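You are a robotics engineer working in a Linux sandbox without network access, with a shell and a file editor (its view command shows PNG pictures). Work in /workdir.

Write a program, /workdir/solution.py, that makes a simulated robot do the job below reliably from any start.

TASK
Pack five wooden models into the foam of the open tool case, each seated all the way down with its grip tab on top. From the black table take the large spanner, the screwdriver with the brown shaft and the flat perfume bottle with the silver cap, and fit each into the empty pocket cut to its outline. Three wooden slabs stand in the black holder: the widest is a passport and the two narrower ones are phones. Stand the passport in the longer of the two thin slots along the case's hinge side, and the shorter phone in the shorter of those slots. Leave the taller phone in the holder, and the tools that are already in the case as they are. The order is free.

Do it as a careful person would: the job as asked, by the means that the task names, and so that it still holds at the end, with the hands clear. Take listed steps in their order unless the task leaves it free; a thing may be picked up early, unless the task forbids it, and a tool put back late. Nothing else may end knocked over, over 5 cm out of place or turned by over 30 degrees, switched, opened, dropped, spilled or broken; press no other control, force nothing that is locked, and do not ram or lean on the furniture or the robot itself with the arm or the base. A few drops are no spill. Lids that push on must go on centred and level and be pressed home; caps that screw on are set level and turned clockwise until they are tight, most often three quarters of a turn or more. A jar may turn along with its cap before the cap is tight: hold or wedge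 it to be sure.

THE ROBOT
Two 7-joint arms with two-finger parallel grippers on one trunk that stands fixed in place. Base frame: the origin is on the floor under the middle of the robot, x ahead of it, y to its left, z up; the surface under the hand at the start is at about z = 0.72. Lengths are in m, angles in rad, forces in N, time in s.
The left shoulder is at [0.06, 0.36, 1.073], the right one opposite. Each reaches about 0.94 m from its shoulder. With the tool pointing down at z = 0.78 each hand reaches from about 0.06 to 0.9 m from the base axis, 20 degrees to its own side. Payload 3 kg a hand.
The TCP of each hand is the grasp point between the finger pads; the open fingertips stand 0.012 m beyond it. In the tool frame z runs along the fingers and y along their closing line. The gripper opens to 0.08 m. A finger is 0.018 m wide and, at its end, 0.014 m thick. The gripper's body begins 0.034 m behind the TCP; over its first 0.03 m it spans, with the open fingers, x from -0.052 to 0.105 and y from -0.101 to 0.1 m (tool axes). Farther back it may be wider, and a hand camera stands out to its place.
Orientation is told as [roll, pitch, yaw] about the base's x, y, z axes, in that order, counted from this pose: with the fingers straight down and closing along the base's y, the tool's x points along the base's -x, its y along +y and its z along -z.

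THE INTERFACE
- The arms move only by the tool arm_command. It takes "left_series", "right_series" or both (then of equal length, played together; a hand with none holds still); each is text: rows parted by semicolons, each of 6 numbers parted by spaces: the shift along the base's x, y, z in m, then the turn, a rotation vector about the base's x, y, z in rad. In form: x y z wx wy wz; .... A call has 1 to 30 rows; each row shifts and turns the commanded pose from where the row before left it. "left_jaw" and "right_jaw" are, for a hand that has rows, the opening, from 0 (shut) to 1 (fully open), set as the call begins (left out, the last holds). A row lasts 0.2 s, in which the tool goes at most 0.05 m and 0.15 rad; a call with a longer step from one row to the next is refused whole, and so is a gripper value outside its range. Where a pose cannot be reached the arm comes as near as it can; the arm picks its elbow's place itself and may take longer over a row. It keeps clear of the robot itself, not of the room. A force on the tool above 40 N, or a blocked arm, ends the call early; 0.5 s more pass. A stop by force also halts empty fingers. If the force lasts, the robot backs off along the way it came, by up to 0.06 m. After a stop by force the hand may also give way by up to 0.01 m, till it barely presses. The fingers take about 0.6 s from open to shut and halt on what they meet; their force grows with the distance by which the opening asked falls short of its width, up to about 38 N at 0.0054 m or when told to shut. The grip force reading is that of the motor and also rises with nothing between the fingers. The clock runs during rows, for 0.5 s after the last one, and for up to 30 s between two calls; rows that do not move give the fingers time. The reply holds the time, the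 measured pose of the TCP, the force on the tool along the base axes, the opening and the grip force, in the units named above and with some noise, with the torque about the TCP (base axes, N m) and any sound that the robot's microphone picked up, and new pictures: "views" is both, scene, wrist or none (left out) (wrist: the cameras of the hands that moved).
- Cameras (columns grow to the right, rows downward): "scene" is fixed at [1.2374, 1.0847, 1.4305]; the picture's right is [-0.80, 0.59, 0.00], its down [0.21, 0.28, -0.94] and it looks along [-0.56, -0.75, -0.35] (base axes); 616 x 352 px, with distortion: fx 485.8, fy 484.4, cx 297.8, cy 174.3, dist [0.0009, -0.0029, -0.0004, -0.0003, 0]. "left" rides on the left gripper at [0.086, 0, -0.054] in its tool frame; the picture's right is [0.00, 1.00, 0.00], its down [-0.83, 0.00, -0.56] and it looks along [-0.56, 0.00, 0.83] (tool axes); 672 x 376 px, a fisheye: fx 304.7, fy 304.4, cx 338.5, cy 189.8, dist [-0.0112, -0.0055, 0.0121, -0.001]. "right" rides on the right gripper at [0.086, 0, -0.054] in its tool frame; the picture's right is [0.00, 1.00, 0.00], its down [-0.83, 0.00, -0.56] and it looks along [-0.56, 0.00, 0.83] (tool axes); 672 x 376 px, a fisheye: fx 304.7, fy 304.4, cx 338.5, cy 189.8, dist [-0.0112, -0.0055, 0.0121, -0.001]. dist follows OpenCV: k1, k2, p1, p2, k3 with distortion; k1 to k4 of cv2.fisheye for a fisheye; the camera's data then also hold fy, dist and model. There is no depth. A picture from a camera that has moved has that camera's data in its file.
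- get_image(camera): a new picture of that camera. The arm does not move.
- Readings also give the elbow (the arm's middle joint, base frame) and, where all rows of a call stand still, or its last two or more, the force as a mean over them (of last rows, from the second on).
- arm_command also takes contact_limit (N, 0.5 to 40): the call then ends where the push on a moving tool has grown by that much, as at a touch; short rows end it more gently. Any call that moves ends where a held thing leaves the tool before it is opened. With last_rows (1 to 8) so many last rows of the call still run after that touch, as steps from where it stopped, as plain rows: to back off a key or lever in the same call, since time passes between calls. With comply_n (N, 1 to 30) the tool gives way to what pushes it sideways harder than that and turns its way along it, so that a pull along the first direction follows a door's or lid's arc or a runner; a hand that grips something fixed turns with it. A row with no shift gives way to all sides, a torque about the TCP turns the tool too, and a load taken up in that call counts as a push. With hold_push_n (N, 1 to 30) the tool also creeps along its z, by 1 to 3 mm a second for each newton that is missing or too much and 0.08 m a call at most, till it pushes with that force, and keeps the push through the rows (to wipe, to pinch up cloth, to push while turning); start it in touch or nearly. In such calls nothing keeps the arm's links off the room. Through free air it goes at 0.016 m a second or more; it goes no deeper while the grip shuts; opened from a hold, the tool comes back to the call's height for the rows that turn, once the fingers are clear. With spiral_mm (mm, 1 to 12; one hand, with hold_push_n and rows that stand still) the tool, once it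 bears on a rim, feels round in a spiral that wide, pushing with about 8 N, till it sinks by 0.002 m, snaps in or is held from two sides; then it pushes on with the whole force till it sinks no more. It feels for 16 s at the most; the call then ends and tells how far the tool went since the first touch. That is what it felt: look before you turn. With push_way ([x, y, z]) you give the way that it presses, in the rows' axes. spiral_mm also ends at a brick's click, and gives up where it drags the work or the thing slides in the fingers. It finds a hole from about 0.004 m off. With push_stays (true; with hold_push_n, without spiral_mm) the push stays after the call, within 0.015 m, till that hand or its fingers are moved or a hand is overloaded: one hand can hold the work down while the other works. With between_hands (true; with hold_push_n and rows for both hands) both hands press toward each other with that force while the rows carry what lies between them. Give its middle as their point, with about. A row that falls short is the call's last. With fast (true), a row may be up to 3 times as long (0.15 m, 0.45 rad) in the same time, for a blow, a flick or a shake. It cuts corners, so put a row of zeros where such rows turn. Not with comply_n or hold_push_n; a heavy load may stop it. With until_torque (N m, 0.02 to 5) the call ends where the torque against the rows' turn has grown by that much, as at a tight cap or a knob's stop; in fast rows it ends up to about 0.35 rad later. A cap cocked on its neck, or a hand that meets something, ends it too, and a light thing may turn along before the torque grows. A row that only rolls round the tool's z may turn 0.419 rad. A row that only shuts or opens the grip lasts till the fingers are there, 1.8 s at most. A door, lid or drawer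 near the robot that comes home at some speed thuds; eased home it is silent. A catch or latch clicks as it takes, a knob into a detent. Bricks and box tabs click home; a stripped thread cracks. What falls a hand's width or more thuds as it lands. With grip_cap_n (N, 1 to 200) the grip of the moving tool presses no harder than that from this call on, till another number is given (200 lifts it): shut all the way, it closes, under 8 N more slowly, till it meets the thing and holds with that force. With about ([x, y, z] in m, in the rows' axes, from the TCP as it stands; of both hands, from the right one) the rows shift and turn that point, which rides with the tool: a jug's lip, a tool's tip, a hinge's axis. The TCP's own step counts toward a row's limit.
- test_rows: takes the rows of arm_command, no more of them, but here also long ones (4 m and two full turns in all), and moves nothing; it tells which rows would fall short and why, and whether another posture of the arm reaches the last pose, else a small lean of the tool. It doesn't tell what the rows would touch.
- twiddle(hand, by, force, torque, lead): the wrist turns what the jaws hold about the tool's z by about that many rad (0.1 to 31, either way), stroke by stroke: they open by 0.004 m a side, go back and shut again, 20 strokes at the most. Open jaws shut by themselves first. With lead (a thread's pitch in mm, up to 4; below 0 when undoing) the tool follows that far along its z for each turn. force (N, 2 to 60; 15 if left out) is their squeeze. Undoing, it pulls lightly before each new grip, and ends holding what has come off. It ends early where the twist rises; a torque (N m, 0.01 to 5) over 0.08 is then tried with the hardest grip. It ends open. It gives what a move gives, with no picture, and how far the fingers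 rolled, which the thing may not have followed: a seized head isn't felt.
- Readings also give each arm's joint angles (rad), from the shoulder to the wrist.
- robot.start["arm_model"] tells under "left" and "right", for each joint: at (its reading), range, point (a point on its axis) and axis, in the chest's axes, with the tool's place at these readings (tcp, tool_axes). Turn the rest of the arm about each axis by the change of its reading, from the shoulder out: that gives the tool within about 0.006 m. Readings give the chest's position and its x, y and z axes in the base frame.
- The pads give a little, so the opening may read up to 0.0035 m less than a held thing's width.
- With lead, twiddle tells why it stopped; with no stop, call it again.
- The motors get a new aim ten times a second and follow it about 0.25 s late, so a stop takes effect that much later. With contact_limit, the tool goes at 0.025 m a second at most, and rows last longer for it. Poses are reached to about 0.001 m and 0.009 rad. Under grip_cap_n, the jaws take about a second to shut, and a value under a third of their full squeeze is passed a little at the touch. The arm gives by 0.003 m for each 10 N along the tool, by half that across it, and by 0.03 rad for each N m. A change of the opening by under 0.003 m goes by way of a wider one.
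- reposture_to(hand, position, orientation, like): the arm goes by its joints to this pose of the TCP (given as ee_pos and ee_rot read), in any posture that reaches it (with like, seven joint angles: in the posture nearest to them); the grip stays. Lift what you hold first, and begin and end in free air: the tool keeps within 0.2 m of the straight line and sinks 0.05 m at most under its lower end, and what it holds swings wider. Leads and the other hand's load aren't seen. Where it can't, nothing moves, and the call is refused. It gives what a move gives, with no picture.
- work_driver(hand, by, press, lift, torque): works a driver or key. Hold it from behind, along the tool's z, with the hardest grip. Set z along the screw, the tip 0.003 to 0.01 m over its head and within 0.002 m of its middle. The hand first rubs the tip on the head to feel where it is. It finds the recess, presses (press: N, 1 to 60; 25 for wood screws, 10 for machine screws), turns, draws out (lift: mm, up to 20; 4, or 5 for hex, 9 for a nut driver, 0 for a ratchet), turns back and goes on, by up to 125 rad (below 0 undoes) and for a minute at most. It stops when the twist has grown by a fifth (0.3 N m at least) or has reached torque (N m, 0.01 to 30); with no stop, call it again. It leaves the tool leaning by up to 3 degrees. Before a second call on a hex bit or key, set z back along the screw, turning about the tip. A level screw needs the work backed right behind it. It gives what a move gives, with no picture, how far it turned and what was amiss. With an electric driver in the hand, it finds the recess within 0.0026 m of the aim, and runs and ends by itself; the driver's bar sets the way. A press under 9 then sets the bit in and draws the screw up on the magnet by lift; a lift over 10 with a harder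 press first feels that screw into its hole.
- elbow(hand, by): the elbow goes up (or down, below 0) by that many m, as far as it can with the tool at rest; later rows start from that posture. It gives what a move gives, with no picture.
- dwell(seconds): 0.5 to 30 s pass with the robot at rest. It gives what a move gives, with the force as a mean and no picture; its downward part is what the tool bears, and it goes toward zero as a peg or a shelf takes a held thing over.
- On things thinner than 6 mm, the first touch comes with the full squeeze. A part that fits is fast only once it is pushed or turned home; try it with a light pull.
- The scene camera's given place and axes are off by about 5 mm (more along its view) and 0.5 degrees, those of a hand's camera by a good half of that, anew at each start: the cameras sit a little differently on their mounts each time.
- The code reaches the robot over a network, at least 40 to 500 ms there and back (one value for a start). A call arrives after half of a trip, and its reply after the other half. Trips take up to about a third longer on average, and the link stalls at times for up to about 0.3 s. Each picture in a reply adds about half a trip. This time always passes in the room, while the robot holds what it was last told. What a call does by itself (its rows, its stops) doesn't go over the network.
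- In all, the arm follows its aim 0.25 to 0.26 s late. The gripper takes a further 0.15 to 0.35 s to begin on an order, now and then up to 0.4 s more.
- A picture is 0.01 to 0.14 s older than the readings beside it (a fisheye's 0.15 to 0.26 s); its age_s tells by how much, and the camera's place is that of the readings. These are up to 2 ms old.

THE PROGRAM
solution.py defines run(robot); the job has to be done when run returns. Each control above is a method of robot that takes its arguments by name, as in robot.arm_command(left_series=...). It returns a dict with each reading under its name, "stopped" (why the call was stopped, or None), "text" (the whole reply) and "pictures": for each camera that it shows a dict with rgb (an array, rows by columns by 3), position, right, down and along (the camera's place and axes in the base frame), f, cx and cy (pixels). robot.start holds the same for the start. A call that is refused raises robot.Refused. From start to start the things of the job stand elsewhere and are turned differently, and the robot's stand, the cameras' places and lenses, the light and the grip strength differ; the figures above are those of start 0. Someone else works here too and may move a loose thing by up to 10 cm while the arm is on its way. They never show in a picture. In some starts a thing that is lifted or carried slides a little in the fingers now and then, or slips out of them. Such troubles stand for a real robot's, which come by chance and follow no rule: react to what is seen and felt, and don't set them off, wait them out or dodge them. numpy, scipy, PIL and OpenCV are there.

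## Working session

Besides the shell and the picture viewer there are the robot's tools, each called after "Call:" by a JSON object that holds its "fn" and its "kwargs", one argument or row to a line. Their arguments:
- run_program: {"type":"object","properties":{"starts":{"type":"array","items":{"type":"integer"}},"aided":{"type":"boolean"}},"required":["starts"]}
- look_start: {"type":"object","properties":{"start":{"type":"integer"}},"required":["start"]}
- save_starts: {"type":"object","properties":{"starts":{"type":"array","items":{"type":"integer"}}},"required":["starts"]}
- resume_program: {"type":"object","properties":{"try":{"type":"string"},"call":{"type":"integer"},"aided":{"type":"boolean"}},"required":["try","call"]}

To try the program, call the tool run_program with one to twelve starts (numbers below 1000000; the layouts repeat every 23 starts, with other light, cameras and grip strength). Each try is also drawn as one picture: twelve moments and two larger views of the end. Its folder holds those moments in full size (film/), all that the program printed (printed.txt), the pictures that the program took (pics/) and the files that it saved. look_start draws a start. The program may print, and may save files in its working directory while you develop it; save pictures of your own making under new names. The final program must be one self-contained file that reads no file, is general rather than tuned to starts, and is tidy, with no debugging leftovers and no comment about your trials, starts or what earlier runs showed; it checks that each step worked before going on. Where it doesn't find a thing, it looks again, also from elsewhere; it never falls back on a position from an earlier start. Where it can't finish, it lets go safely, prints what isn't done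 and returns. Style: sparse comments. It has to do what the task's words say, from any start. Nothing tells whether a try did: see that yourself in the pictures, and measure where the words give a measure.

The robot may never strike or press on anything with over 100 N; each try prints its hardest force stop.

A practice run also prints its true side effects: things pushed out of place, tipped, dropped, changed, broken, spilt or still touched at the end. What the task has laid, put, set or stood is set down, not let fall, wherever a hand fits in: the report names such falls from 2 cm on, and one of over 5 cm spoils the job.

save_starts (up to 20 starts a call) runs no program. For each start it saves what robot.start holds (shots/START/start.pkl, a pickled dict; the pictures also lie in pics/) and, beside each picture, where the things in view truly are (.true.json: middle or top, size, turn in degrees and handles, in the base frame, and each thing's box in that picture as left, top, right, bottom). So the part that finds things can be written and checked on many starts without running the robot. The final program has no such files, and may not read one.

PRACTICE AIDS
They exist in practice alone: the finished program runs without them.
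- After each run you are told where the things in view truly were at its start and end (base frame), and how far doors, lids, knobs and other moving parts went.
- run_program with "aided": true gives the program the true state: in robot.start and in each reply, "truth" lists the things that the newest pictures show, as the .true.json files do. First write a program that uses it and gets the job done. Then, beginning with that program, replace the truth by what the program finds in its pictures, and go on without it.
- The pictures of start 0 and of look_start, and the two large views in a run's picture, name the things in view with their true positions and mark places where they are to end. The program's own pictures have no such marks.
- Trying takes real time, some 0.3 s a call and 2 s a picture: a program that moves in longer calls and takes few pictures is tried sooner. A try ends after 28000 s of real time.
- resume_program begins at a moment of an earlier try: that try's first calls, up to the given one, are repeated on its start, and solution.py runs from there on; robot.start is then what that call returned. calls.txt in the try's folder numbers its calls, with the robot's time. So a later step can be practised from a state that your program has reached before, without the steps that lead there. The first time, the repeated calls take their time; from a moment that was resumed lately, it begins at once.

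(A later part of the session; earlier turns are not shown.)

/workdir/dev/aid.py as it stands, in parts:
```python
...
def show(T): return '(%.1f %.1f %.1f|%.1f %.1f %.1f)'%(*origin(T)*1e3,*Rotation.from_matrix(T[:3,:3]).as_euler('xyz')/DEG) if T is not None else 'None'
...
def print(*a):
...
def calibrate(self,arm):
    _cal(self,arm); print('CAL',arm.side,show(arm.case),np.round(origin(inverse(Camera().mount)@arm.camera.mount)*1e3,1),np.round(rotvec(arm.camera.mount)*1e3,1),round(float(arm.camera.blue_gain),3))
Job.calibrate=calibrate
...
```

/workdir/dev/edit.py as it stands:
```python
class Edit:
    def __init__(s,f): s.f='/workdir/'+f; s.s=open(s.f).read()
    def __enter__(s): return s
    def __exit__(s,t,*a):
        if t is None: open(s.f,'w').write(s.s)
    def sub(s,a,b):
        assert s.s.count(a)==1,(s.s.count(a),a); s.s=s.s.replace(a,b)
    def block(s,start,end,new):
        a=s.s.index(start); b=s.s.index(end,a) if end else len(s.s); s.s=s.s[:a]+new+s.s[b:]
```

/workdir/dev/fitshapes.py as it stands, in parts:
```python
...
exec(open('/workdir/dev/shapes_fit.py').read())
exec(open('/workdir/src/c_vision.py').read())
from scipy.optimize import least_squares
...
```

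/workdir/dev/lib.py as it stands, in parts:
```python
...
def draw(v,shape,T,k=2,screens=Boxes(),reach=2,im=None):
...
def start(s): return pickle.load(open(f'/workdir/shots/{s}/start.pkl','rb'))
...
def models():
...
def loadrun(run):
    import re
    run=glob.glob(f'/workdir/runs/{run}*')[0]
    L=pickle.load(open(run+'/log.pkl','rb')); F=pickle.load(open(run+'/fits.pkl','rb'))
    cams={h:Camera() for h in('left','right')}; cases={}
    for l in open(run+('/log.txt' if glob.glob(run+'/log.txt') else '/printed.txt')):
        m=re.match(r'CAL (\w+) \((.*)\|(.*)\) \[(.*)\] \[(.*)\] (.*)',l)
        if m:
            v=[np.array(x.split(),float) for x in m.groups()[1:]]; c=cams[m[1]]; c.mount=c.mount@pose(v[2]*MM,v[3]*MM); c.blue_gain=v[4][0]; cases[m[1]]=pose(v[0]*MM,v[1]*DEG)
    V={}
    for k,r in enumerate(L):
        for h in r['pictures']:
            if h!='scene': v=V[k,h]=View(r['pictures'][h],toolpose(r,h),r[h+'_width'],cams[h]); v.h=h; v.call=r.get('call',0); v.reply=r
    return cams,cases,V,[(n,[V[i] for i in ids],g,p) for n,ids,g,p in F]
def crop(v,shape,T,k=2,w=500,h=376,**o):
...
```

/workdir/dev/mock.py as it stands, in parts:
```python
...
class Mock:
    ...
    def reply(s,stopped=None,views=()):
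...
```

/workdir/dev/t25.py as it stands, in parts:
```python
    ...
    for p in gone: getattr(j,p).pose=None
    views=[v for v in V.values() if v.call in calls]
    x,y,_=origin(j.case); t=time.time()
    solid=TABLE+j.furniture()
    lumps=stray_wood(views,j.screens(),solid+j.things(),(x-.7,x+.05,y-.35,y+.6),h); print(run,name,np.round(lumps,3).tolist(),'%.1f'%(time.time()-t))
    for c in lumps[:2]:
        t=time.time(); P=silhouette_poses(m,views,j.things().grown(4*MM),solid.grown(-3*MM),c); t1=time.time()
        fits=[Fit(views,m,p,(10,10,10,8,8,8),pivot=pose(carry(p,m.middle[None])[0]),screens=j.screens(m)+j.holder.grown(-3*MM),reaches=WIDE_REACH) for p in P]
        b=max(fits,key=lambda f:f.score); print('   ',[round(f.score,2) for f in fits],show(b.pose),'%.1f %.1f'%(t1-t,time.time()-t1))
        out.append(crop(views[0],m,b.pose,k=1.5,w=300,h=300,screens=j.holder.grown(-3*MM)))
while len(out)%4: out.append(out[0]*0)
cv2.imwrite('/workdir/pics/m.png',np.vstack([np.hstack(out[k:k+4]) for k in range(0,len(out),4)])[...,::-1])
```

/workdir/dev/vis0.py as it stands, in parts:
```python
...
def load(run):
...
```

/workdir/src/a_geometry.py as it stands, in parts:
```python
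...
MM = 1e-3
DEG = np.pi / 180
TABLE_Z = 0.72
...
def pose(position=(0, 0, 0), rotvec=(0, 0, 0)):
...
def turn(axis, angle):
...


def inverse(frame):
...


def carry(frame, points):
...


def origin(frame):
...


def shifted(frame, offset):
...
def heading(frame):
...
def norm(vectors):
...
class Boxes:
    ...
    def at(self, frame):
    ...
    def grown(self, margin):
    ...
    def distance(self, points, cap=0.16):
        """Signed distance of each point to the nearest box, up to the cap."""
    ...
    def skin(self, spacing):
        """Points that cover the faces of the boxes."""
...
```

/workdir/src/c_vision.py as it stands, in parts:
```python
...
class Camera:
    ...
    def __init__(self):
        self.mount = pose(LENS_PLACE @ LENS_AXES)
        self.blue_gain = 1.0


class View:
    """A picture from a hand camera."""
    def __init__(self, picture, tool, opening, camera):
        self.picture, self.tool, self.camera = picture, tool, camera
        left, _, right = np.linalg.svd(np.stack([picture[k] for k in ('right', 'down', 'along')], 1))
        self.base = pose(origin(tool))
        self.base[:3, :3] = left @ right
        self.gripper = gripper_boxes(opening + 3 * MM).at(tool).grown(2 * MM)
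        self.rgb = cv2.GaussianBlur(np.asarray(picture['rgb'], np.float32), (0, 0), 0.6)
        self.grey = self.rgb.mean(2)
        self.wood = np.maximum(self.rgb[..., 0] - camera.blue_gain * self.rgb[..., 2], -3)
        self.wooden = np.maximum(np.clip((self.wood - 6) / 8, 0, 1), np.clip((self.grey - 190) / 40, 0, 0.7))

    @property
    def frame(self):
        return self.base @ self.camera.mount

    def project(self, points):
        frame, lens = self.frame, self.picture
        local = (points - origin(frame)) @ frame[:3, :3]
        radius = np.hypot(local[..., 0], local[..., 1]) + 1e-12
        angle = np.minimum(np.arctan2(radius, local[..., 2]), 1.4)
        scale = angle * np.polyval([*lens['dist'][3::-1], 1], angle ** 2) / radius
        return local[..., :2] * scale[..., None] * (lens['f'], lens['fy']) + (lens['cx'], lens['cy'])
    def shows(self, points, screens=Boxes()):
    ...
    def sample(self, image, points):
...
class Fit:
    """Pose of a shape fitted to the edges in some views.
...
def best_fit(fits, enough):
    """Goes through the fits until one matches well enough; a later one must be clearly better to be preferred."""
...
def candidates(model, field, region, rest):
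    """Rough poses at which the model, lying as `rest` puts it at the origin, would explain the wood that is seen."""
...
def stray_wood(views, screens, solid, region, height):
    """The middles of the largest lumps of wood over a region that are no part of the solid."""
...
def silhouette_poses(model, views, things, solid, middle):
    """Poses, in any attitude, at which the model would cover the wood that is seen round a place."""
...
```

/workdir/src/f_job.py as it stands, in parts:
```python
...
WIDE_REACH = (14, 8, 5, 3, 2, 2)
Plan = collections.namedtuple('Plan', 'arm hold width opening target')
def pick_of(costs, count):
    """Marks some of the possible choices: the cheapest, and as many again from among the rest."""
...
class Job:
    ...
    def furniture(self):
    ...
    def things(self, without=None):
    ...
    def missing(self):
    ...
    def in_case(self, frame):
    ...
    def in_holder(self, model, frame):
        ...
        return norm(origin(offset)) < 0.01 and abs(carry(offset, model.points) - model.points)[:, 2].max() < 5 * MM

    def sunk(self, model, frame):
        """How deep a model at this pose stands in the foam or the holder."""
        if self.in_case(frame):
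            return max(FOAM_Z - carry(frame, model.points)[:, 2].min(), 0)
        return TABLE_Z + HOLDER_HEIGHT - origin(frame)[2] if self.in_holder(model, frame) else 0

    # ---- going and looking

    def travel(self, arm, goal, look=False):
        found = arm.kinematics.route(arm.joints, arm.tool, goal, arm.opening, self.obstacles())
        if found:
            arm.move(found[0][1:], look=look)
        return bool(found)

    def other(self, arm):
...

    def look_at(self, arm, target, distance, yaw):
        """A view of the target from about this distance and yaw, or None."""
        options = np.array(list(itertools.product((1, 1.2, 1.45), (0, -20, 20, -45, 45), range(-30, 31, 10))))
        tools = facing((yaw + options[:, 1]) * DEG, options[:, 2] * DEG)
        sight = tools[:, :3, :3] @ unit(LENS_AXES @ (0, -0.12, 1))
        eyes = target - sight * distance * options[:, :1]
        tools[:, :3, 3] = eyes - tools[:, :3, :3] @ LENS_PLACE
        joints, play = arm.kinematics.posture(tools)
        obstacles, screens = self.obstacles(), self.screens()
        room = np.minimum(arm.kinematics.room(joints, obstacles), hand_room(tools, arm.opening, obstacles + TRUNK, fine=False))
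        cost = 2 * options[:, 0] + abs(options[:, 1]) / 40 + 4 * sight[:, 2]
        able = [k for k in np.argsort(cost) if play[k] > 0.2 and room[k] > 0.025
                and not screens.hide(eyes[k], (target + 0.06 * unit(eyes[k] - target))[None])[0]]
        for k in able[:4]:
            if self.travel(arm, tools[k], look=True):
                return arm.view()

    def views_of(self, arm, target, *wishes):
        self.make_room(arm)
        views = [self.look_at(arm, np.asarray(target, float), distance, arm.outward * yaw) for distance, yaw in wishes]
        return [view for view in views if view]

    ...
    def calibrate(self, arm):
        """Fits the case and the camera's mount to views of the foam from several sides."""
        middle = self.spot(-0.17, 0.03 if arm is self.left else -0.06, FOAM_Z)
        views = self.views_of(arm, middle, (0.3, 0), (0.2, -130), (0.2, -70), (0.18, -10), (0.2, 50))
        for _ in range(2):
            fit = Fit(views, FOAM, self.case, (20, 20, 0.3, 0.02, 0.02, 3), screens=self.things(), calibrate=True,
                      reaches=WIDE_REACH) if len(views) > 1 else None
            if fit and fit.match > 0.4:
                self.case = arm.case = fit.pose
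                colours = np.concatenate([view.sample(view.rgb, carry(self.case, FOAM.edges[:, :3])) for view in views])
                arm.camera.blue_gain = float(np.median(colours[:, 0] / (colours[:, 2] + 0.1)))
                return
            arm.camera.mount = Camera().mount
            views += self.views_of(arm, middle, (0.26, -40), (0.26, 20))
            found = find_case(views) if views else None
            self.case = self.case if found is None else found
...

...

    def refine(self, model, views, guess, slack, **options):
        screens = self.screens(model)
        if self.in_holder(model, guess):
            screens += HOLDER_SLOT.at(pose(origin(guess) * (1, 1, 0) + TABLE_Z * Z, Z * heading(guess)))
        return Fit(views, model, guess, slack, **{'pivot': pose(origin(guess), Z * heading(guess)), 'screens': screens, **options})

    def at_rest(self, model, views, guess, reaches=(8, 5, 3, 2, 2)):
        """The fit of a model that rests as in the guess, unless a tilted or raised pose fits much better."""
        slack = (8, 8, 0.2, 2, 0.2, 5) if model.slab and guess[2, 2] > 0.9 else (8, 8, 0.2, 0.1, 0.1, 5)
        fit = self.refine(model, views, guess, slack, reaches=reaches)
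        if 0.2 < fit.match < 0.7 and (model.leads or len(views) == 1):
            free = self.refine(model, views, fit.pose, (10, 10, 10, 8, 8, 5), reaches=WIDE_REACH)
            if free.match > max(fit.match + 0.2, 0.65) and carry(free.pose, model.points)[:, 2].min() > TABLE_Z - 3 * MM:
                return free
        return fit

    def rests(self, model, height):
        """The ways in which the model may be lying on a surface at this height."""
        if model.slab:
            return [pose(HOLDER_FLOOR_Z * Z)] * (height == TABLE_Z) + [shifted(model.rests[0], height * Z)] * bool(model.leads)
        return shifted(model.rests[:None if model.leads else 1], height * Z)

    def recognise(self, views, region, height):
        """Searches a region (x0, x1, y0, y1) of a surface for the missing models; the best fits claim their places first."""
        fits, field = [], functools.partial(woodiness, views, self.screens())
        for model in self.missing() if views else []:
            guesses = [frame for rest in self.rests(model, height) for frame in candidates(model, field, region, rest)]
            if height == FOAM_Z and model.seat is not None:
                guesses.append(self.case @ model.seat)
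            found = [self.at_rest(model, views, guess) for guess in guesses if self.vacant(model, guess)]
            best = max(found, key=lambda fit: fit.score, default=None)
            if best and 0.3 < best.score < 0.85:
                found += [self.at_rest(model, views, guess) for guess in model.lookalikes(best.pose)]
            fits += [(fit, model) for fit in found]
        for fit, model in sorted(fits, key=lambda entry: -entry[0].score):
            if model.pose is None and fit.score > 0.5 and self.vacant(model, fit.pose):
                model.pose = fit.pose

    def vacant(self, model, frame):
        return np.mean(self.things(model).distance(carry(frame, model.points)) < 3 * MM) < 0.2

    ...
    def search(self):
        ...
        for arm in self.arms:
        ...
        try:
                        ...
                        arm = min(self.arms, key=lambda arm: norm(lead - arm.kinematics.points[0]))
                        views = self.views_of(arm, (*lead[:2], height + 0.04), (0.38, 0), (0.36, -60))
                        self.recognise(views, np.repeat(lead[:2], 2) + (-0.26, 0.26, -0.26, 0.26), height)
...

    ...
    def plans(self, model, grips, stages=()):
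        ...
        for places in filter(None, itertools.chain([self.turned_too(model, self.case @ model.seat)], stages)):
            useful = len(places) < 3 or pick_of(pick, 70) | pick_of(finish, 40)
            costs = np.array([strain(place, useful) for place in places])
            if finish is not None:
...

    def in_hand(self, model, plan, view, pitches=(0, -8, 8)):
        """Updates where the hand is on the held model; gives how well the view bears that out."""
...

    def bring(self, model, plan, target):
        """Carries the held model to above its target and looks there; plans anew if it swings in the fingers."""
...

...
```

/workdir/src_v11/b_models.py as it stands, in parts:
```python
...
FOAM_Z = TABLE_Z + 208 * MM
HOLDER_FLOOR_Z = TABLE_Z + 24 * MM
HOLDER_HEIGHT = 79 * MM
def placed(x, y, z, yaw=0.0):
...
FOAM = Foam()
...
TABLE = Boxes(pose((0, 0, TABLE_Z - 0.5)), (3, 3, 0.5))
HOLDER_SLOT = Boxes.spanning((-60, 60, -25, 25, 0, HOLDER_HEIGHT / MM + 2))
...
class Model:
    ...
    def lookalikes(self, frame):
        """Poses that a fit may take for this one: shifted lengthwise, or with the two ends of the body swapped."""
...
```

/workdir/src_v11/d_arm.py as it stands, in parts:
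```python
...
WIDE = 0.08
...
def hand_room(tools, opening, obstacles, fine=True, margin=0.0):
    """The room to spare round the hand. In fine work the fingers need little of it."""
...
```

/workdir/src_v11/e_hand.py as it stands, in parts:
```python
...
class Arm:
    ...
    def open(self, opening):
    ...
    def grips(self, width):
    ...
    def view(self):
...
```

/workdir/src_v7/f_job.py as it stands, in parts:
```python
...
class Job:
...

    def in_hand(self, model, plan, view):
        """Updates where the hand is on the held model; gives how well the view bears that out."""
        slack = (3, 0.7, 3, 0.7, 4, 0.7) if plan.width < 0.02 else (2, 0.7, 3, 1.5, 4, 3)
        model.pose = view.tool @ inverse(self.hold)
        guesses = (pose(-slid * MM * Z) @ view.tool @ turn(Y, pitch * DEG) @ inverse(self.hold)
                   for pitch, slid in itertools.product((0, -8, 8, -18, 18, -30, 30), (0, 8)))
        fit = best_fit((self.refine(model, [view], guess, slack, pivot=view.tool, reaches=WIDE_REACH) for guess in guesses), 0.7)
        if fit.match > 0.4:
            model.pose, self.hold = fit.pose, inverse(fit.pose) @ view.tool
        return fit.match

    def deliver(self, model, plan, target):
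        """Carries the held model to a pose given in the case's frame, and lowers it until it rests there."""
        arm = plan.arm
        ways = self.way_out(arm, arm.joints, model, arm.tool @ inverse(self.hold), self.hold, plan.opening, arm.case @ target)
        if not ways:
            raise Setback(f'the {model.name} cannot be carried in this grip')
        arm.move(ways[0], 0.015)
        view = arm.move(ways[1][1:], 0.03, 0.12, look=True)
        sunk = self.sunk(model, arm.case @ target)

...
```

View /workdir/pics/m.png

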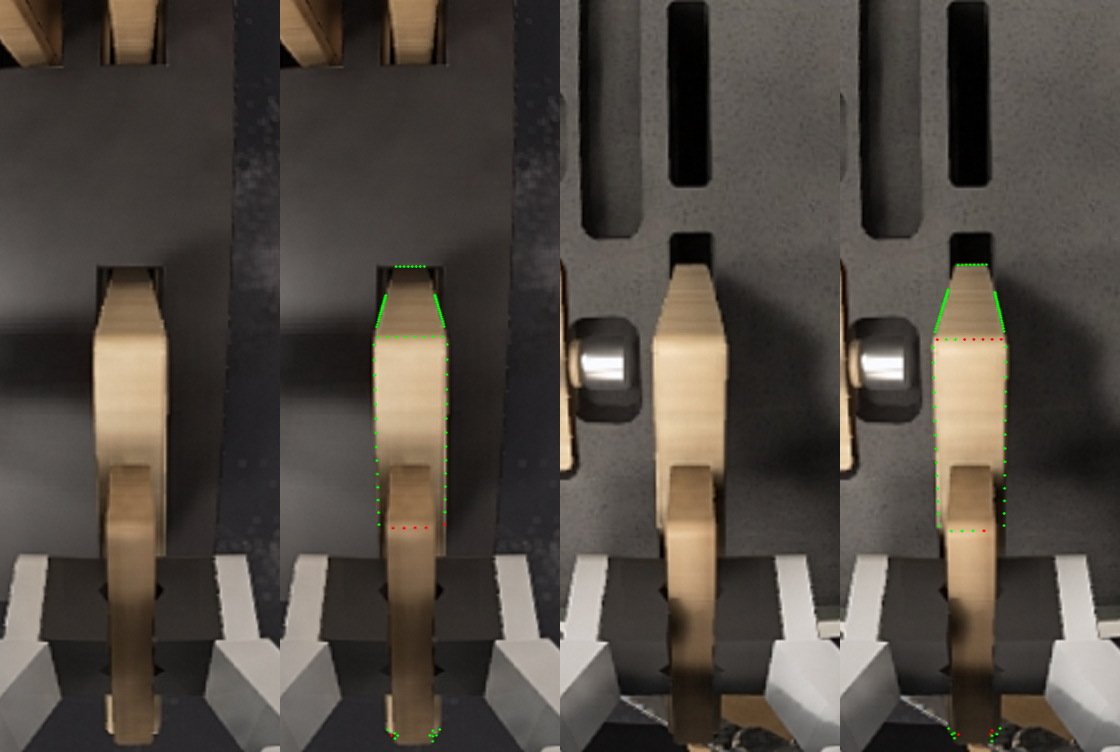

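```bash
cd /workdir && cat > dev/mkbench.py <<'EOF'
"""collects in-hand views with their accepted poses"""
from lib import *
out=[]
for run in sorted(glob.glob('/workdir/runs/009_*')+glob.glob('/workdir/runs/011_*')):
    run=run.split('/')[-1]
    cams,cases,V,F=loadrun(run); M=models(); last={}
    for n,vs,g,p in F:
        if len(vs)==1 and vs[0].reply[vs[0].h+'_finger_force']>10: last.setdefault((n,id(vs[0])),[]).append((vs[0],p))
    seen={}
    for (n,_),L in last.items():
        v=L[0][0]; m=M[n]
        fs=[Fit([v],m,p,(.5,.5,.5,.3,.3,.3),pivot=v.tool,reaches=(2,2)) for _,p in L]
        f=best_fit(iter(fs),.7); w=v.reply[v.h+'_width']; k=(n,round(w,2)); seen[k]=seen.get(k,0)+1
        if seen[k] in (1,3):
            t=[x for x in v.reply['truth'] if x['name'].split()[-1]==n.split()[-1] and 'wooden' in x['name'] and 'large wooden phone'!=x['name']]
            e=(np.array(t[0]['centre'])-carry(f.pose,np.array([[0,0,m.height/2]]))[0])*1e3 if t else np.zeros(3)
            out.append(dict(run=run,call=v.call,name=n,picture=v.picture,tool=v.tool,width=w,camera=v.camera,case=cases[v.h],pose=f.pose,match=f.match,count=f.count,err=e))
pickle.dump(out,open('/workdir/bench.pkl','wb'))
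for n in M:
    L=[o for o in out if o['name']==n]
    if L: print(n,len(L),'match',np.percentile([o['match'] for o in L],(0,10,50,90)),'count',np.percentile([o['count'] for o in L],(0,10,50,90)),'err',np.percentile([abs(o['err']) for o in L],90,axis=0))
EOF
OMP_NUM_THREADS=1 python dev/mkbench.py
cat > dev/bench.py <<'EOF'
from lib import *
import lib
class R: pass
r=R(); r.start=start(0); j=Job(r); M={m.name:m for m in j.models}
B=pickle.load(open('/workdir/bench.pkl','rb')); rnd=np.random.default_rng(1); res={}; part=int(sys.argv[1]); amp=float(sys.argv[2])
for o in B[part::int(sys.argv[3])]:
    m=M[o['name']]; j.case=o['case']; v=View(o['picture'],o['tool'],o['width'],o['camera'])
    for x in j.models: x.pose=None
    for k in range(2):
        d=pose(-Z*rnd.uniform(-3,8)*MM*amp)@v.tool@placed(rnd.uniform(-4,4)*amp,0,0)@turn(Y,rnd.uniform(-4,4)*DEG*amp)@inverse(v.tool)
        j.hold=inverse(inverse(d)@o['pose'])@v.tool; t=time.time()
        match=j.in_hand(m,Plan(None,None,o['width'],None,None),v)
        e=carry(m.pose,m.points)-carry(o['pose'],m.points); e=norm(e[m.points[:,2]<.02][:,:2]).max()*1e3
        res.setdefault(o['name']+' w%.0f'%(round(o['width'],2)*1e3),[]).append((e,time.time()-t,match-o['match']))
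for k,x in sorted(res.items()):
    x=np.array(x); print('%-20s n %3d >1.5mm %2d >3mm %2d (of these better %d) t %.2f'%(k,len(x),(x[:,0]>1.5).sum(),(x[:,0]>3).sum(),((x[:,0]>3)&(x[:,2]>0)).sum(),x[:,1].mean()))
EOF
OMP_NUM_THREADS=1 python dev/bench.py 0 1 1
```

```text
perfume bottle 40 match [0.7  0.78 0.82 0.91] count [163.  164.9 171.  175. ] err [0.49 0.74 1.1 ]
passport 40 match [0.53 0.66 0.82 0.97] count [ 67.   70.9 165.  173. ] err [0.61 1.3  1.98]
short phone 80 match [0.47 0.54 0.84 0.93] count [114.  127.  193.  215.1] err [1.17 0.59 1.65]
screwdriver 42 match [0.69 0.8  0.91 0.98] count [ 74.   77.   92.  141.1] err [0.6  0.72 1.76]
large spanner 46 match [0.59 0.75 0.88 0.94] count [ 74.   79.5 122.  437.5] err [0.92 0.95 0.97]
large spanner w10    n  56 >1.5mm  1 >3mm  0 (of these better 0) t 0.05
large spanner w60    n  28 >1.5mm  0 >3mm  0 (of these better 0) t 0.21
large spanner w70    n   8 >1.5mm  0 >3mm  0 (of these better 0) t 0.06
passport w10         n  80 >1.5mm 12 >3mm 11 (of these better 9) t 0.05
perfume bottle w10   n  80 >1.5mm  0 >3mm  0 (of these better 0) t 0.05
screwdriver w10      n  80 >1.5mm  2 >3mm  0 (of these better 0) t 0.04
screwdriver w50      n   4 >1.5mm  0 >3mm  0 (of these better 0) t 0.20
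short phone w10      n  80 >1.5mm  9 >3mm  3 (of these better 0) t 0.04
short phone w40      n  80 >1.5mm  2 >3mm  0 (of these better 0) t 0.06
```

```bash
cd /workdir && cat > /tmp/t.py <<'EOF'
import sys; sys.path.insert(0,'/workdir/dev')
from lib import *
M=models(); B=pickle.load(open('/workdir/bench.pkl','rb')); out=[]
for o in B:
    if o['name'] in('passport','short phone') and o['width']<.02 and o['match']<.72:
        m=M[o['name']]; v=View(o['picture'],o['tool'],o['width'],o['camera']); v.call=o['call']
        T=shifted(o['pose'],o['err']*MM)
        fs=[Fit([v],m,pose(-s*MM*Z)@v.tool@placed(a,0,0)@turn(Y,p*DEG)@inverse(v.tool)@T,(3,.7,3,.7,4,.7),pivot=v.tool,reaches=(8,5,3,2,2)) for s in(-4,0,4) for a in (-4,0,4) for p in(-3,0,3)]
        b=max(fs,key=lambda f:f.match); c=lambda P:carry(P,np.array([[0,0,m.height/2]]))[0]
        print(o['run'],o['call'],o['name'][-5:],'m %.2f n %d'%(o['match'],o['count']),o['err'].round(1),'pitch %.1f'%(np.arcsin(o['pose'][2,0])/DEG),'| best %.2f n %d'%(b.match,b.count),((c(T)-c(b.pose))*1e3).round(1),'pitch %.1f'%(np.arcsin(b.pose[2,0])/DEG))
        out.append(draw(v,m,b.pose)[100:,580:780])
cv2.imwrite('pics/m.png',np.hstack(out[::2][:7])[...,::-1])
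EOF
OMP_NUM_THREADS=1 python /tmp/t.py
```

```text
009_start11 47 sport m 0.69 n 172 [-0.2 -1.   1.1] pitch 0.8 | best 0.80 n 133 [-0.2 -1.7  0. ] pitch 5.1
009_start14 45 sport m 0.69 n 180 [-0.   0.7 -1.1] pitch -0.3 | best 0.70 n 181 [-0.1  0.9 -1.2] pitch -0.5
009_start18 43 sport m 0.65 n 175 [ 0.1  2.  -0.3] pitch -0.4 | best 0.71 n 166 [0.4 0.2 0.5] pitch 0.8
009_start9 43 sport m 0.53 n 165 [ 0.2 -0.4  1.1] pitch 0.7 | best 0.59 n 180 [-0.9 -2.1 -0.4] pitch 6.4
011_start26 47 sport m 0.66 n 172 [0.6 1.5 1.1] pitch -1.0 | best 0.67 n 174 [0.6 1.2 1.1] pitch -0.8
011_start28 46 sport m 0.57 n 172 [-0.1  1.2  0.7] pitch -0.6 | best 0.59 n 171 [-0.2  0.9  2.3] pitch -0.8
011_start29 43 sport m 0.67 n 165 [-0.4 -0.   0.5] pitch 0.8 | best 0.72 n 170 [-1.  -2.3 -1.7] pitch 3.4
011_start30 58 sport m 0.63 n 167 [-0.3  1.  -0. ] pitch 0.3 | best 0.71 n 137 [ 0.2 -1.  -0.1] pitch 5.3
011_start30 103 phone m 0.68 n 170 [0.7 0.8 1.1] pitch 0.3 | best 0.77 n 171 [ 1.3 -2.2  0.2] pitch 5.7
011_start33 44 sport m 0.69 n 172 [-0.2 -0.4  0.7] pitch 0.2 | best 0.72 n 172 [-0.3 -0.8  1. ] pitch 0.4
011_start38 46 sport m 0.67 n 172 [-0.2 -0.8  1. ] pitch 0.6 | best 0.72 n 148 [-0.6 -1.7 -0.4] pitch 5.5
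011_start40 46 sport m 0.72 n 71 [ 0.  -0.3  2. ] pitch 0.1 | best 0.72 n 85 [ 0.1 -0.7  2.4] pitch 0.1
011_start42 44 sport m 0.67 n 178 [-0.1  0.5  1.4] pitch 0.3 | best 0.68 n 179 [-0.1  0.2  1.1] pitch 0.6
011_start45 45 sport m 0.71 n 161 [ 0.3 -1.8  0.7] pitch 1.1 | best 0.76 n 164 [ 0.4 -3.5 -0.7] pitch 2.9
```

View /workdir/pics/m.png

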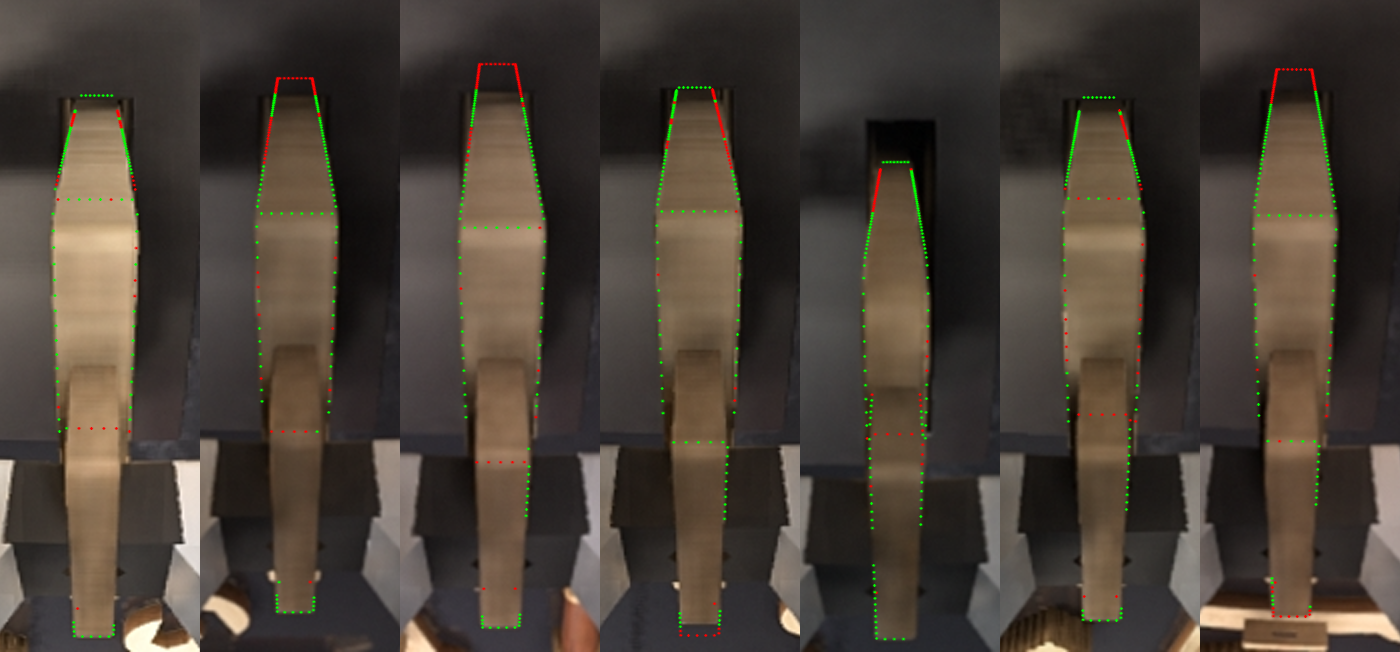

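```bash
cd /workdir && cat > /tmp/e3.py <<'EOF'
import sys; sys.path.insert(0,'/workdir/dev')
from edit import Edit
with Edit('src/f_job.py') as e:
    e.block("    def in_hand(","    def bring(",'''    def in_hand(self, model, plan, view):
        """Updates where the hand is on the held model; gives how well the view bears that out."""
        model.pose = view.tool @ inverse(self.hold)
        slack = np.array((3, 0.7, 3, 0.7, 4, 0.7) if plan.width < 0.02 else (2, 0.7, 3, 1.5, 4, 3))

        def fits(*slips):
            for pitch, along, down in itertools.product(*slips):
                slip = shifted(view.tool, -down * MM * Z) @ placed(along, 0, 0) @ turn(Y, pitch * DEG) @ inverse(view.tool)
                yield self.refine(model, [view], slip @ model.pose, slack, pivot=view.tool, reaches=WIDE_REACH)

        if self.sunk(model, model.pose) > 0.04:
            return self.refine(model, [view], model.pose, slack / 2, pivot=view.tool).match
        fit = best_fit(fits((0, -6, 6), (0, -6, 6), (0, 7)), 0.8)
        if fit.match < 0.55:
            fit = best_fit(itertools.chain([fit], fits(np.outer(range(18, 91, 12), (-1, 1)).flat, [0], (0, 7))), 0.7)
        if fit.match > 0.4:
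            model.pose, self.hold = fit.pose, inverse(fit.pose) @ view.tool
        return fit.match

''')
with Edit('dev/bench.py') as e:
    e.sub("    for k in range(2):","    if j.sunk(m,o['pose'])>.04: continue\n    for k in range(3):")
with Edit('dev/mkbench.py') as e:
    e.sub("in (1,3)","in (1,2,3)")
EOF
python /tmp/e3.py; export OMP_NUM_THREADS=1; python dev/mkbench.py >/dev/null; python dev/bench.py 0 1 1 > /tmp/b1.txt & python dev/bench.py 0 2 1 > /tmp/b2.txt; wait; cat /tmp/b1.txt /tmp/b2.txt
```

```text
large spanner w10    n 126 >1.5mm  5 >3mm  0 (of these better 0) t 0.05
large spanner w60    n  63 >1.5mm  3 >3mm  2 (of these better 0) t 0.61
large spanner w70    n  18 >1.5mm  0 >3mm  0 (of these better 0) t 0.36
passport w10         n 120 >1.5mm  2 >3mm  2 (of these better 2) t 0.11
perfume bottle w10   n 180 >1.5mm  0 >3mm  0 (of these better 0) t 0.36
screwdriver w10      n 180 >1.5mm  1 >3mm  0 (of these better 0) t 0.06
screwdriver w50      n   9 >1.5mm  0 >3mm  0 (of these better 0) t 0.99
short phone w10      n 120 >1.5mm  1 >3mm  0 (of these better 0) t 0.05
short phone w40      n 114 >1.5mm  7 >3mm  1 (of these better 1) t 0.34
large spanner w10    n 126 >1.5mm  7 >3mm  4 (of these better 2) t 0.06
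large spanner w60    n  63 >1.5mm  5 >3mm  4 (of these better 1) t 0.60
large spanner w70    n  18 >1.5mm  0 >3mm  0 (of these better 0) t 0.33
passport w10         n 120 >1.5mm  9 >3mm  8 (of these better 5) t 0.12
perfume bottle w10   n 180 >1.5mm  1 >3mm  1 (of these better 0) t 0.37
screwdriver w10      n 180 >1.5mm  6 >3mm  1 (of these better 0) t 0.10
screwdriver w50      n   9 >1.5mm  0 >3mm  0 (of these better 0) t 0.83
short phone w10      n 120 >1.5mm  8 >3mm  4 (of these better 0) t 0.06
short phone w40      n 114 >1.5mm 11 >3mm  1 (of these better 0) t 0.43
```

```bash
cd /workdir && cat > /tmp/t.py <<'EOF'
import sys; sys.path.insert(0,'/workdir/dev')
from lib import *
M=models()
for run in ['009_start9','009_start12','009_start14','009_start20','011_start26','011_start27','011_start28','011_start33','011_start39','011_start42','011_start45']:
    cams,cases,V,F=loadrun(run); s=run[4:]
    for h in ('left','right'):
        vs=[v for v in V.values() if v.h==h and v.call<20]; case=cases[h]
        col=np.concatenate([v.sample(v.rgb,carry(case,FOAM.edges[:,:3]))[v.shows(carry(case,FOAM.edges[:,:3]))] for v in vs if v.call>0]); g=np.median(col[:,0]/(col[:,1]+.1))
        W=carry(case,np.array([(-343,y,z) for y in range(-150,150,10) for z in range(-110,-20,10)])*MM)
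        wall=np.concatenate([v.sample(v.rgb,W)[v.shows(W)] for v in vs if origin(v.frame)[0]<origin(case)[0]-.4])
        wood=[]
        for n,views,gs,p in F:
            if len(views)==1 and views[0].h==h and views[0].reply[h+'_finger_force']<5 and origin(p)[2]<.8:
                v=views[0]; P=carry(p,M[n].solid.grown(-2*MM).skin(.01)); P=P[P[:,2]>(.81 if M[n].slab else 0)]; wood.append(v.sample(v.rgb,P)[v.shows(P)])
        wood=np.concatenate(wood); wood=wood[(wood.mean(1)<190)&(wood[:,0]-cams[h].blue_gain*wood[:,2]>14)]
        f=lambda c:(c[:,0]-g*c[:,1])/(c[:,0]-cams[h].blue_gain*c[:,2]).clip(1)
        print(s,h[0],'g %.2f'%g,'wall',np.percentile(f(wall),(10,50,90)),'R-B %.0f'%np.median(wall[:,0]-cams[h].blue_gain*wall[:,2]),'wood',np.percentile(f(wood),(2,10,50)))
EOF
OMP_NUM_THREADS=1 python /tmp/t.py
```

```text
start9 l g 1.03 wall [-6.18 -5.12 -4.12] R-B -4 wood [0.38 0.4  0.48]
start9 r g 1.04 wall [-6.59 -5.5  -4.07] R-B -4 wood [0.36 0.39 0.44]
start12 l g 1.09 wall [-6.02 -2.13 -0.98] R-B 3 wood [0.37 0.43 0.45]
start12 r g 1.06 wall [-3.64 -2.07 -1.09] R-B 3 wood [0.37 0.41 0.44]
start14 l g 1.12 wall [-0.34 -0.13  0.02] R-B 7 wood [0.36 0.37 0.42]
start14 r g 1.02 wall [-0.25 -0.1   0.02] R-B 7 wood [0.37 0.4  0.48]
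start20 l g 1.05 wall [-5.57 -2.59 -1.38] R-B 2 wood [0.38 0.39 0.45]
start20 r g 1.06 wall [-5.77 -3.17 -1.74] R-B 2 wood [0.38 0.41 0.45]
start26 l g 1.07 wall [-6.47 -3.69 -1.69] R-B 1 wood [0.39 0.4  0.46]
start26 r g 1.07 wall [-6.35 -3.49 -1.34] R-B 2 wood [0.38 0.41 0.45]
start27 l g 1.03 wall [-10.17  -7.98  -4.77] R-B -9 wood [0.45 0.46 0.48]
start27 r g 1.01 wall [-9.04 -7.07 -4.67] R-B -7 wood [0.37 0.39 0.43]
start28 l g 1.04 wall [-5.96 -3.02 -1.02] R-B 2 wood [0.43 0.44 0.47]
start28 r g 1.06 wall [-5.29 -4.08 -1.5 ] R-B 1 wood [0.39 0.4  0.45]
start33 l g 1.11 wall [-0.17 -0.05  0.08] R-B 10 wood [0.46 0.47 0.49]
start33 r g 1.07 wall [-0.21 -0.1   0.02] R-B 9 wood [0.32 0.35 0.43]
start39 l g 1.06 wall [-6.52 -4.74 -2.3 ] R-B 1 wood [0.38 0.4  0.47]
start39 r g 1.10 wall [-6.56 -5.17 -2.46] R-B 1 wood [0.39 0.4  0.45]
start42 l g 1.11 wall [-5.72 -4.49 -1.78] R-B 1 wood [0.35 0.39 0.46]
start42 r g 1.10 wall [-7.25 -5.53 -1.83] R-B 1 wood [0.39 0.41 0.45]
start45 l g 1.07 wall [-7.03 -3.14 -0.71] R-B 2 wood [0.4  0.44 0.46]
start45 r g 1.01 wall [-6.38 -2.54 -0.78] R-B 2 wood [0.37 0.41 0.46]
```

```bash
cd /workdir && cat > /tmp/e4.py <<'EOF'
import sys; sys.path.insert(0,'/workdir/dev')
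from edit import Edit
with Edit('src/c_vision.py') as e:
    e.sub("        self.blue_gain = 1.0\n","        self.green_gain = self.blue_gain = 1.0\n")
    e.block("        self.wood = np.maximum(","\n    @property\n    def frame",'''        red, green, blue = np.moveaxis(self.rgb, 2, 0)
        self.wood = np.maximum(red - camera.blue_gain * blue, -3)
        brown = np.where(self.grey < 170, np.minimum(self.wood, 4 * (red - camera.green_gain * green)), self.wood)
        self.wooden = np.maximum(np.clip((brown - 6) / 8, 0, 1), np.clip((self.grey - 190) / 40, 0, 0.7))
''')
with Edit('src/f_job.py') as e:
    e.sub("                arm.camera.blue_gain = float(np.median(colours[:, 0] / (colours[:, 2] + 0.1)))\n",
          "                arm.camera.green_gain, arm.camera.blue_gain = np.median(colours[:, :1] / (colours[:, 1:] + 0.1), 0).tolist()\n")
    e.block("    def sunk(","    # ---- going",'''    def sunk(self, model, frame):
        """How deep a model at this pose stands in the foam or the holder."""
        lowest = min(carry(frame, model.points), key=lambda point: point[2])
        if self.in_holder(model, frame) or self.holder.distance(lowest) < -5 * MM:
            return TABLE_Z + HOLDER_HEIGHT - lowest[2]
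        return max(FOAM_Z - lowest[2], 0) if self.in_case(pose(lowest)) else 0

''')
    e.sub('''    def look_at(self, arm, target, distance, yaw):
        """A view of the target from about this distance and yaw, or None."""''','''    def look_at(self, arm, target, distance, yaw, slant=0):
        """A view of the target from about this distance, yaw and angle to the vertical, or None."""''')
    e.sub("abs(options[:, 1]) / 40 + 4 * sight[:, 2]","abs(options[:, 1]) / 40 - 4 * np.cos(np.arccos(-sight[:, 2]) - slant * DEG)")
    e.sub("distance, arm.outward * yaw) for distance, yaw in wishes]","distance, arm.outward * yaw, *slant)\n                 for distance, yaw, *slant in wishes]")
    e.block("    def refine(","    def vacant(",'''    def refine(self, model, views, guess, slack, **options):
        screens = self.screens(model)
        if self.in_holder(model, guess):
            screens += HOLDER_SLOT.at(pose(origin(guess) * (1, 1, 0) + TABLE_Z * Z, Z * heading(guess)))
        else:
            screens += self.holder.grown(-3 * MM)
        return Fit(views, model, guess, slack, **{'pivot': pose(origin(guess), Z * heading(guess)), 'screens': screens, **options})

    def at_rest(self, model, views, guess, reaches=(8, 5, 3, 2, 2)):
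        """The fit of a model that rests in the same attitude as the guess."""
        slack = (8, 8, 0.2, 2, 0.2, 5) if model.slab and guess[2, 2] > 0.9 else (8, 8, 0.2, 0.1, 0.1, 5)
        return self.refine(model, views, guess, slack, reaches=reaches)

    def upright_fits(self, model, views, region, height):
        guesses = [self.case @ model.seat] if height == FOAM_Z and model.seat is not None else []
        if height == TABLE_Z or not model.slab:
            rest = pose((HOLDER_FLOOR_Z if model.slab else height) * Z)
            guesses += candidates(model, functools.partial(woodiness, views, self.screens()), region, rest)
        fits = [self.at_rest(model, views, guess) for guess in guesses if self.vacant(model, guess)]
        best = max(fits, key=lambda fit: fit.score, default=None)
        if best and 0.3 < best.score < 0.85:
            fits += [self.at_rest(model, views, guess) for guess in model.lookalikes(best.pose)]
        return fits

    def fallen_fits(self, model, views, middle):
        guesses = silhouette_poses(model, views, self.things().grown(4 * MM), (TABLE + self.furniture()).grown(-3 * MM), middle)

        def fit(guess):
            return self.refine(model, views, guess, (10, 10, 10, 8, 8, 8), pivot=pose(middle), reaches=WIDE_REACH)

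        best = max(map(fit, guesses), key=lambda found: found.score)
        return [best, *map(fit, model.lookalikes(best.pose))]

    def recognise(self, views, region, height):
        """Searches a region (x0, x1, y0, y1) of a surface for the missing models; the best fits claim their places first."""
        def claim(least):
            for score, frame, model in sorted(found, key=lambda entry: -entry[0]):
                if model.pose is None and score > least and self.vacant(model, frame):
                    model.pose = frame

        found = [(fit.score + 0.1, fit.pose, model) for model in self.missing() if views
                 for fit in self.upright_fits(model, views, region, height)]
        claim(0.9)
        fallen = [model for model in self.to_pack if model.pose is None and model.leads]
        if fallen and len(views) > 1:
            for middle in stray_wood(views, self.screens(), self.furniture() + self.things(), region, height):
                found += [(fit.score, fit.pose, model) for model in fallen for fit in self.fallen_fits(model, views, middle)]
        claim(0.7 if fallen else 0.6)

''')
    e.sub("(0.38, 0), (0.36, -60))","(0.36, 0, 30), (0.34, -80, 25), (0.34, 70, 25))")
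    e.sub('''            useful = len(places) < 3 or pick_of(pick, 70) | pick_of(finish, 40)
''','''            useful = True
            if len(places) > 2:
                blocked = np.where(hand_room(places[0] @ grips.holds, WIDE, TABLE) > 0, 0, np.inf)
                useful = pick_of(pick + blocked, 70) | pick_of(finish + blocked, 40)
''')
with Edit('dev/aid.py') as e:
    e.sub("round(float(arm.camera.blue_gain),3))","round(float(arm.camera.blue_gain),3),round(arm.camera.green_gain,3))")
with Edit('dev/lib.py') as e:
    e.sub("c.blue_gain=v[4][0];","c.blue_gain=v[4][0]; c.green_gain=v[4][1] if len(v[4])>1 else 1.06;")
with Edit('dev/t25.py') as e:
    e.block("    views=[v for v in V.values() if v.call in calls]","while len(out)%4",'''    views=[v for v in V.values() if v.call in calls]
    x,y,_=origin(j.case); t=time.time()
    for p in gone: getattr(j,p).leads=[1]
    m.leads=[1]; ms=j.missing(); import lib
    def spy(self,model,views,middle,f=FF):
        r=f(self,model,views,middle); b=max(r,key=lambda f:f.score); print('    ',model.name,middle,'%.2f n %d'%(b.match,b.count),show(b.pose)); return r
    Job.fallen_fits=spy
    j.recognise(views,(x-.7,x+.05,y-.35,y+.6),h); print(run,'%.1f'%(time.time()-t))
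    for m in ms:
        print('  ',m.name,show(m.pose) if m.pose is not None else None)
        if m.pose is not None: out.append(crop(views[0],m,m.pose,k=1.5,w=300,h=300,screens=j.holder.grown(-3*MM)))
''')
    e.sub("out=[]\n","out=[]; FF=Job.fallen_fits\n")
EOF
python /tmp/e4.py; OMP_NUM_THREADS=1 python dev/t25.py
```

```text
     passport [ 0.45 -0.1   0.8 ] 0.73 n 211 (520.7 4.5 772.1 | -67.95 -71.80 157.05)
     passport [ 0.36 -0.18  0.82] 0.92 n 542 (360.5 -254.2 788.8 | 1.31 -53.40 -90.67)
010_start4 4.4
   passport (360.5 -254.2 788.8 | 1.31 -53.40 -90.67)
     passport [ 0.45 -0.19  0.79] 1.00 n 358 (468.5 -135.3 726.5 | 90.06 -1.10 -6.08)
     short phone [ 0.45 -0.19  0.79] 0.60 n 361 (448.9 -126.6 803.6 | 109.42 -11.07 -4.52)
     passport [0.44 0.08 0.8 ] 0.34 n 253 (488.6 174.0 846.3 | -117.06 -60.61 -147.90)
     short phone [0.44 0.08 0.8 ] 0.69 n 122 (497.8 82.7 836.8 | 110.68 -63.36 132.01)
     passport [ 0.36 -0.07  0.82] 0.76 n 435 (355.8 -145.7 769.6 | 1.14 59.43 91.58)
     short phone [ 0.36 -0.07  0.82] 0.84 n 473 (356.6 -150.4 780.3 | 0.23 56.92 90.34)
010_start3 10.1
   passport (468.5 -135.3 726.5 | 90.06 -1.10 -6.08)
   short phone (356.6 -150.4 780.3 | 0.23 56.92 90.34)
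     passport [ 0.68 -0.24  1.  ] 0.83 n 461 (661.8 -260.6 927.1 | 0.13 0.24 164.81)
     passport [0.48 0.06 0.99] 0.70 n 301 (454.0 81.2 987.8 | 148.68 -13.54 163.64)
     passport [ 0.52 -0.02  0.95] 0.65 n 303 (564.8 41.5 890.2 | -95.96 46.35 97.01)
010_start5 4.8
   passport (661.8 -260.6 927.1 | 0.13 0.24 164.81)
     passport [ 0.63 -0.38  1.  ] 0.98 n 294 (631.2 -322.5 933.0 | 75.74 1.39 4.59)
     passport [ 0.65 -0.26  0.99] 0.68 n 398 (641.0 -441.8 967.2 | -107.01 0.88 4.35)
     passport [0.46 0.04 0.98] 0.31 n 415 (476.0 147.2 882.6 | 61.36 34.43 -32.01)
010_start8 4.5
   passport (631.2 -322.5 933.0 | 75.74 1.39 4.59)
     passport [0.48 0.12 0.8 ] 0.53 n 498 (563.3 95.5 814.6 | 156.10 69.19 -28.87)
     short phone [0.48 0.12 0.8 ] 0.45 n 514 (589.3 94.0 826.3 | -111.97 -76.83 106.79)
     screwdriver [0.48 0.12 0.8 ] 0.88 n 611 (483.0 106.8 743.1 | 1.69 -11.96 176.73)
     passport [ 0.41 -0.27  0.84] 0.49 n 233 (348.6 -359.2 816.2 | 58.54 26.93 114.32)
     short phone [ 0.41 -0.27  0.84] 0.48 n 172 (371.6 -325.9 801.3 | 50.02 21.41 125.13)
     screwdriver [ 0.41 -0.27  0.84] 0.48 n 115 (401.0 -415.9 805.8 | 31.55 8.31 -93.49)
010_start8 12.1
   passport None
   short phone None
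   screwdriver (483.0 106.8 743.1 | 1.69 -11.96 176.73)
     passport [ 0.69 -0.2   0.98] 0.77 n 284 (675.8 -236.6 916.7 | -85.46 6.68 -104.61)
     short phone [ 0.69 -0.2   0.98] 0.96 n 333 (672.2 -223.2 930.7 | -89.91 -2.22 -108.46)
     large spanner [ 0.69 -0.2   0.98] 0.28 n 364 (732.7 -197.2 978.3 | 36.24 -51.81 5.79)
     passport [0.53 0.03 0.97] 0.42 n 463 (490.2 106.7 904.2 | -2.29 60.25 -63.02)
     short phone [0.53 0.03 0.97] 0.57 n 322 (488.7 86.8 921.4 | -84.54 64.85 -135.20)
     large spanner [0.53 0.03 0.97] 0.84 n 727 (526.1 47.6 940.7 | 0.36 0.23 -50.49)
     passport [ 0.72 -0.03  0.97] 0.68 n 111 (704.4 -68.8 856.2 | 37.21 -41.71 149.18)
     short phone [ 0.72 -0.03  0.97] 0.54 n 175 (792.0 -41.3 895.6 | -47.40 54.17 -51.91)
     large spanner [ 0.72 -0.03  0.97] 0.37 n 513 (744.3 -25.9 949.3 | -101.92 35.93 -170.29)
010_start8 22.7
   passport None
   short phone (672.2 -223.2 930.7 | -89.91 -2.22 -108.46)
   large spanner (526.1 47.6 940.7 | 0.36 0.23 -50.49)
```

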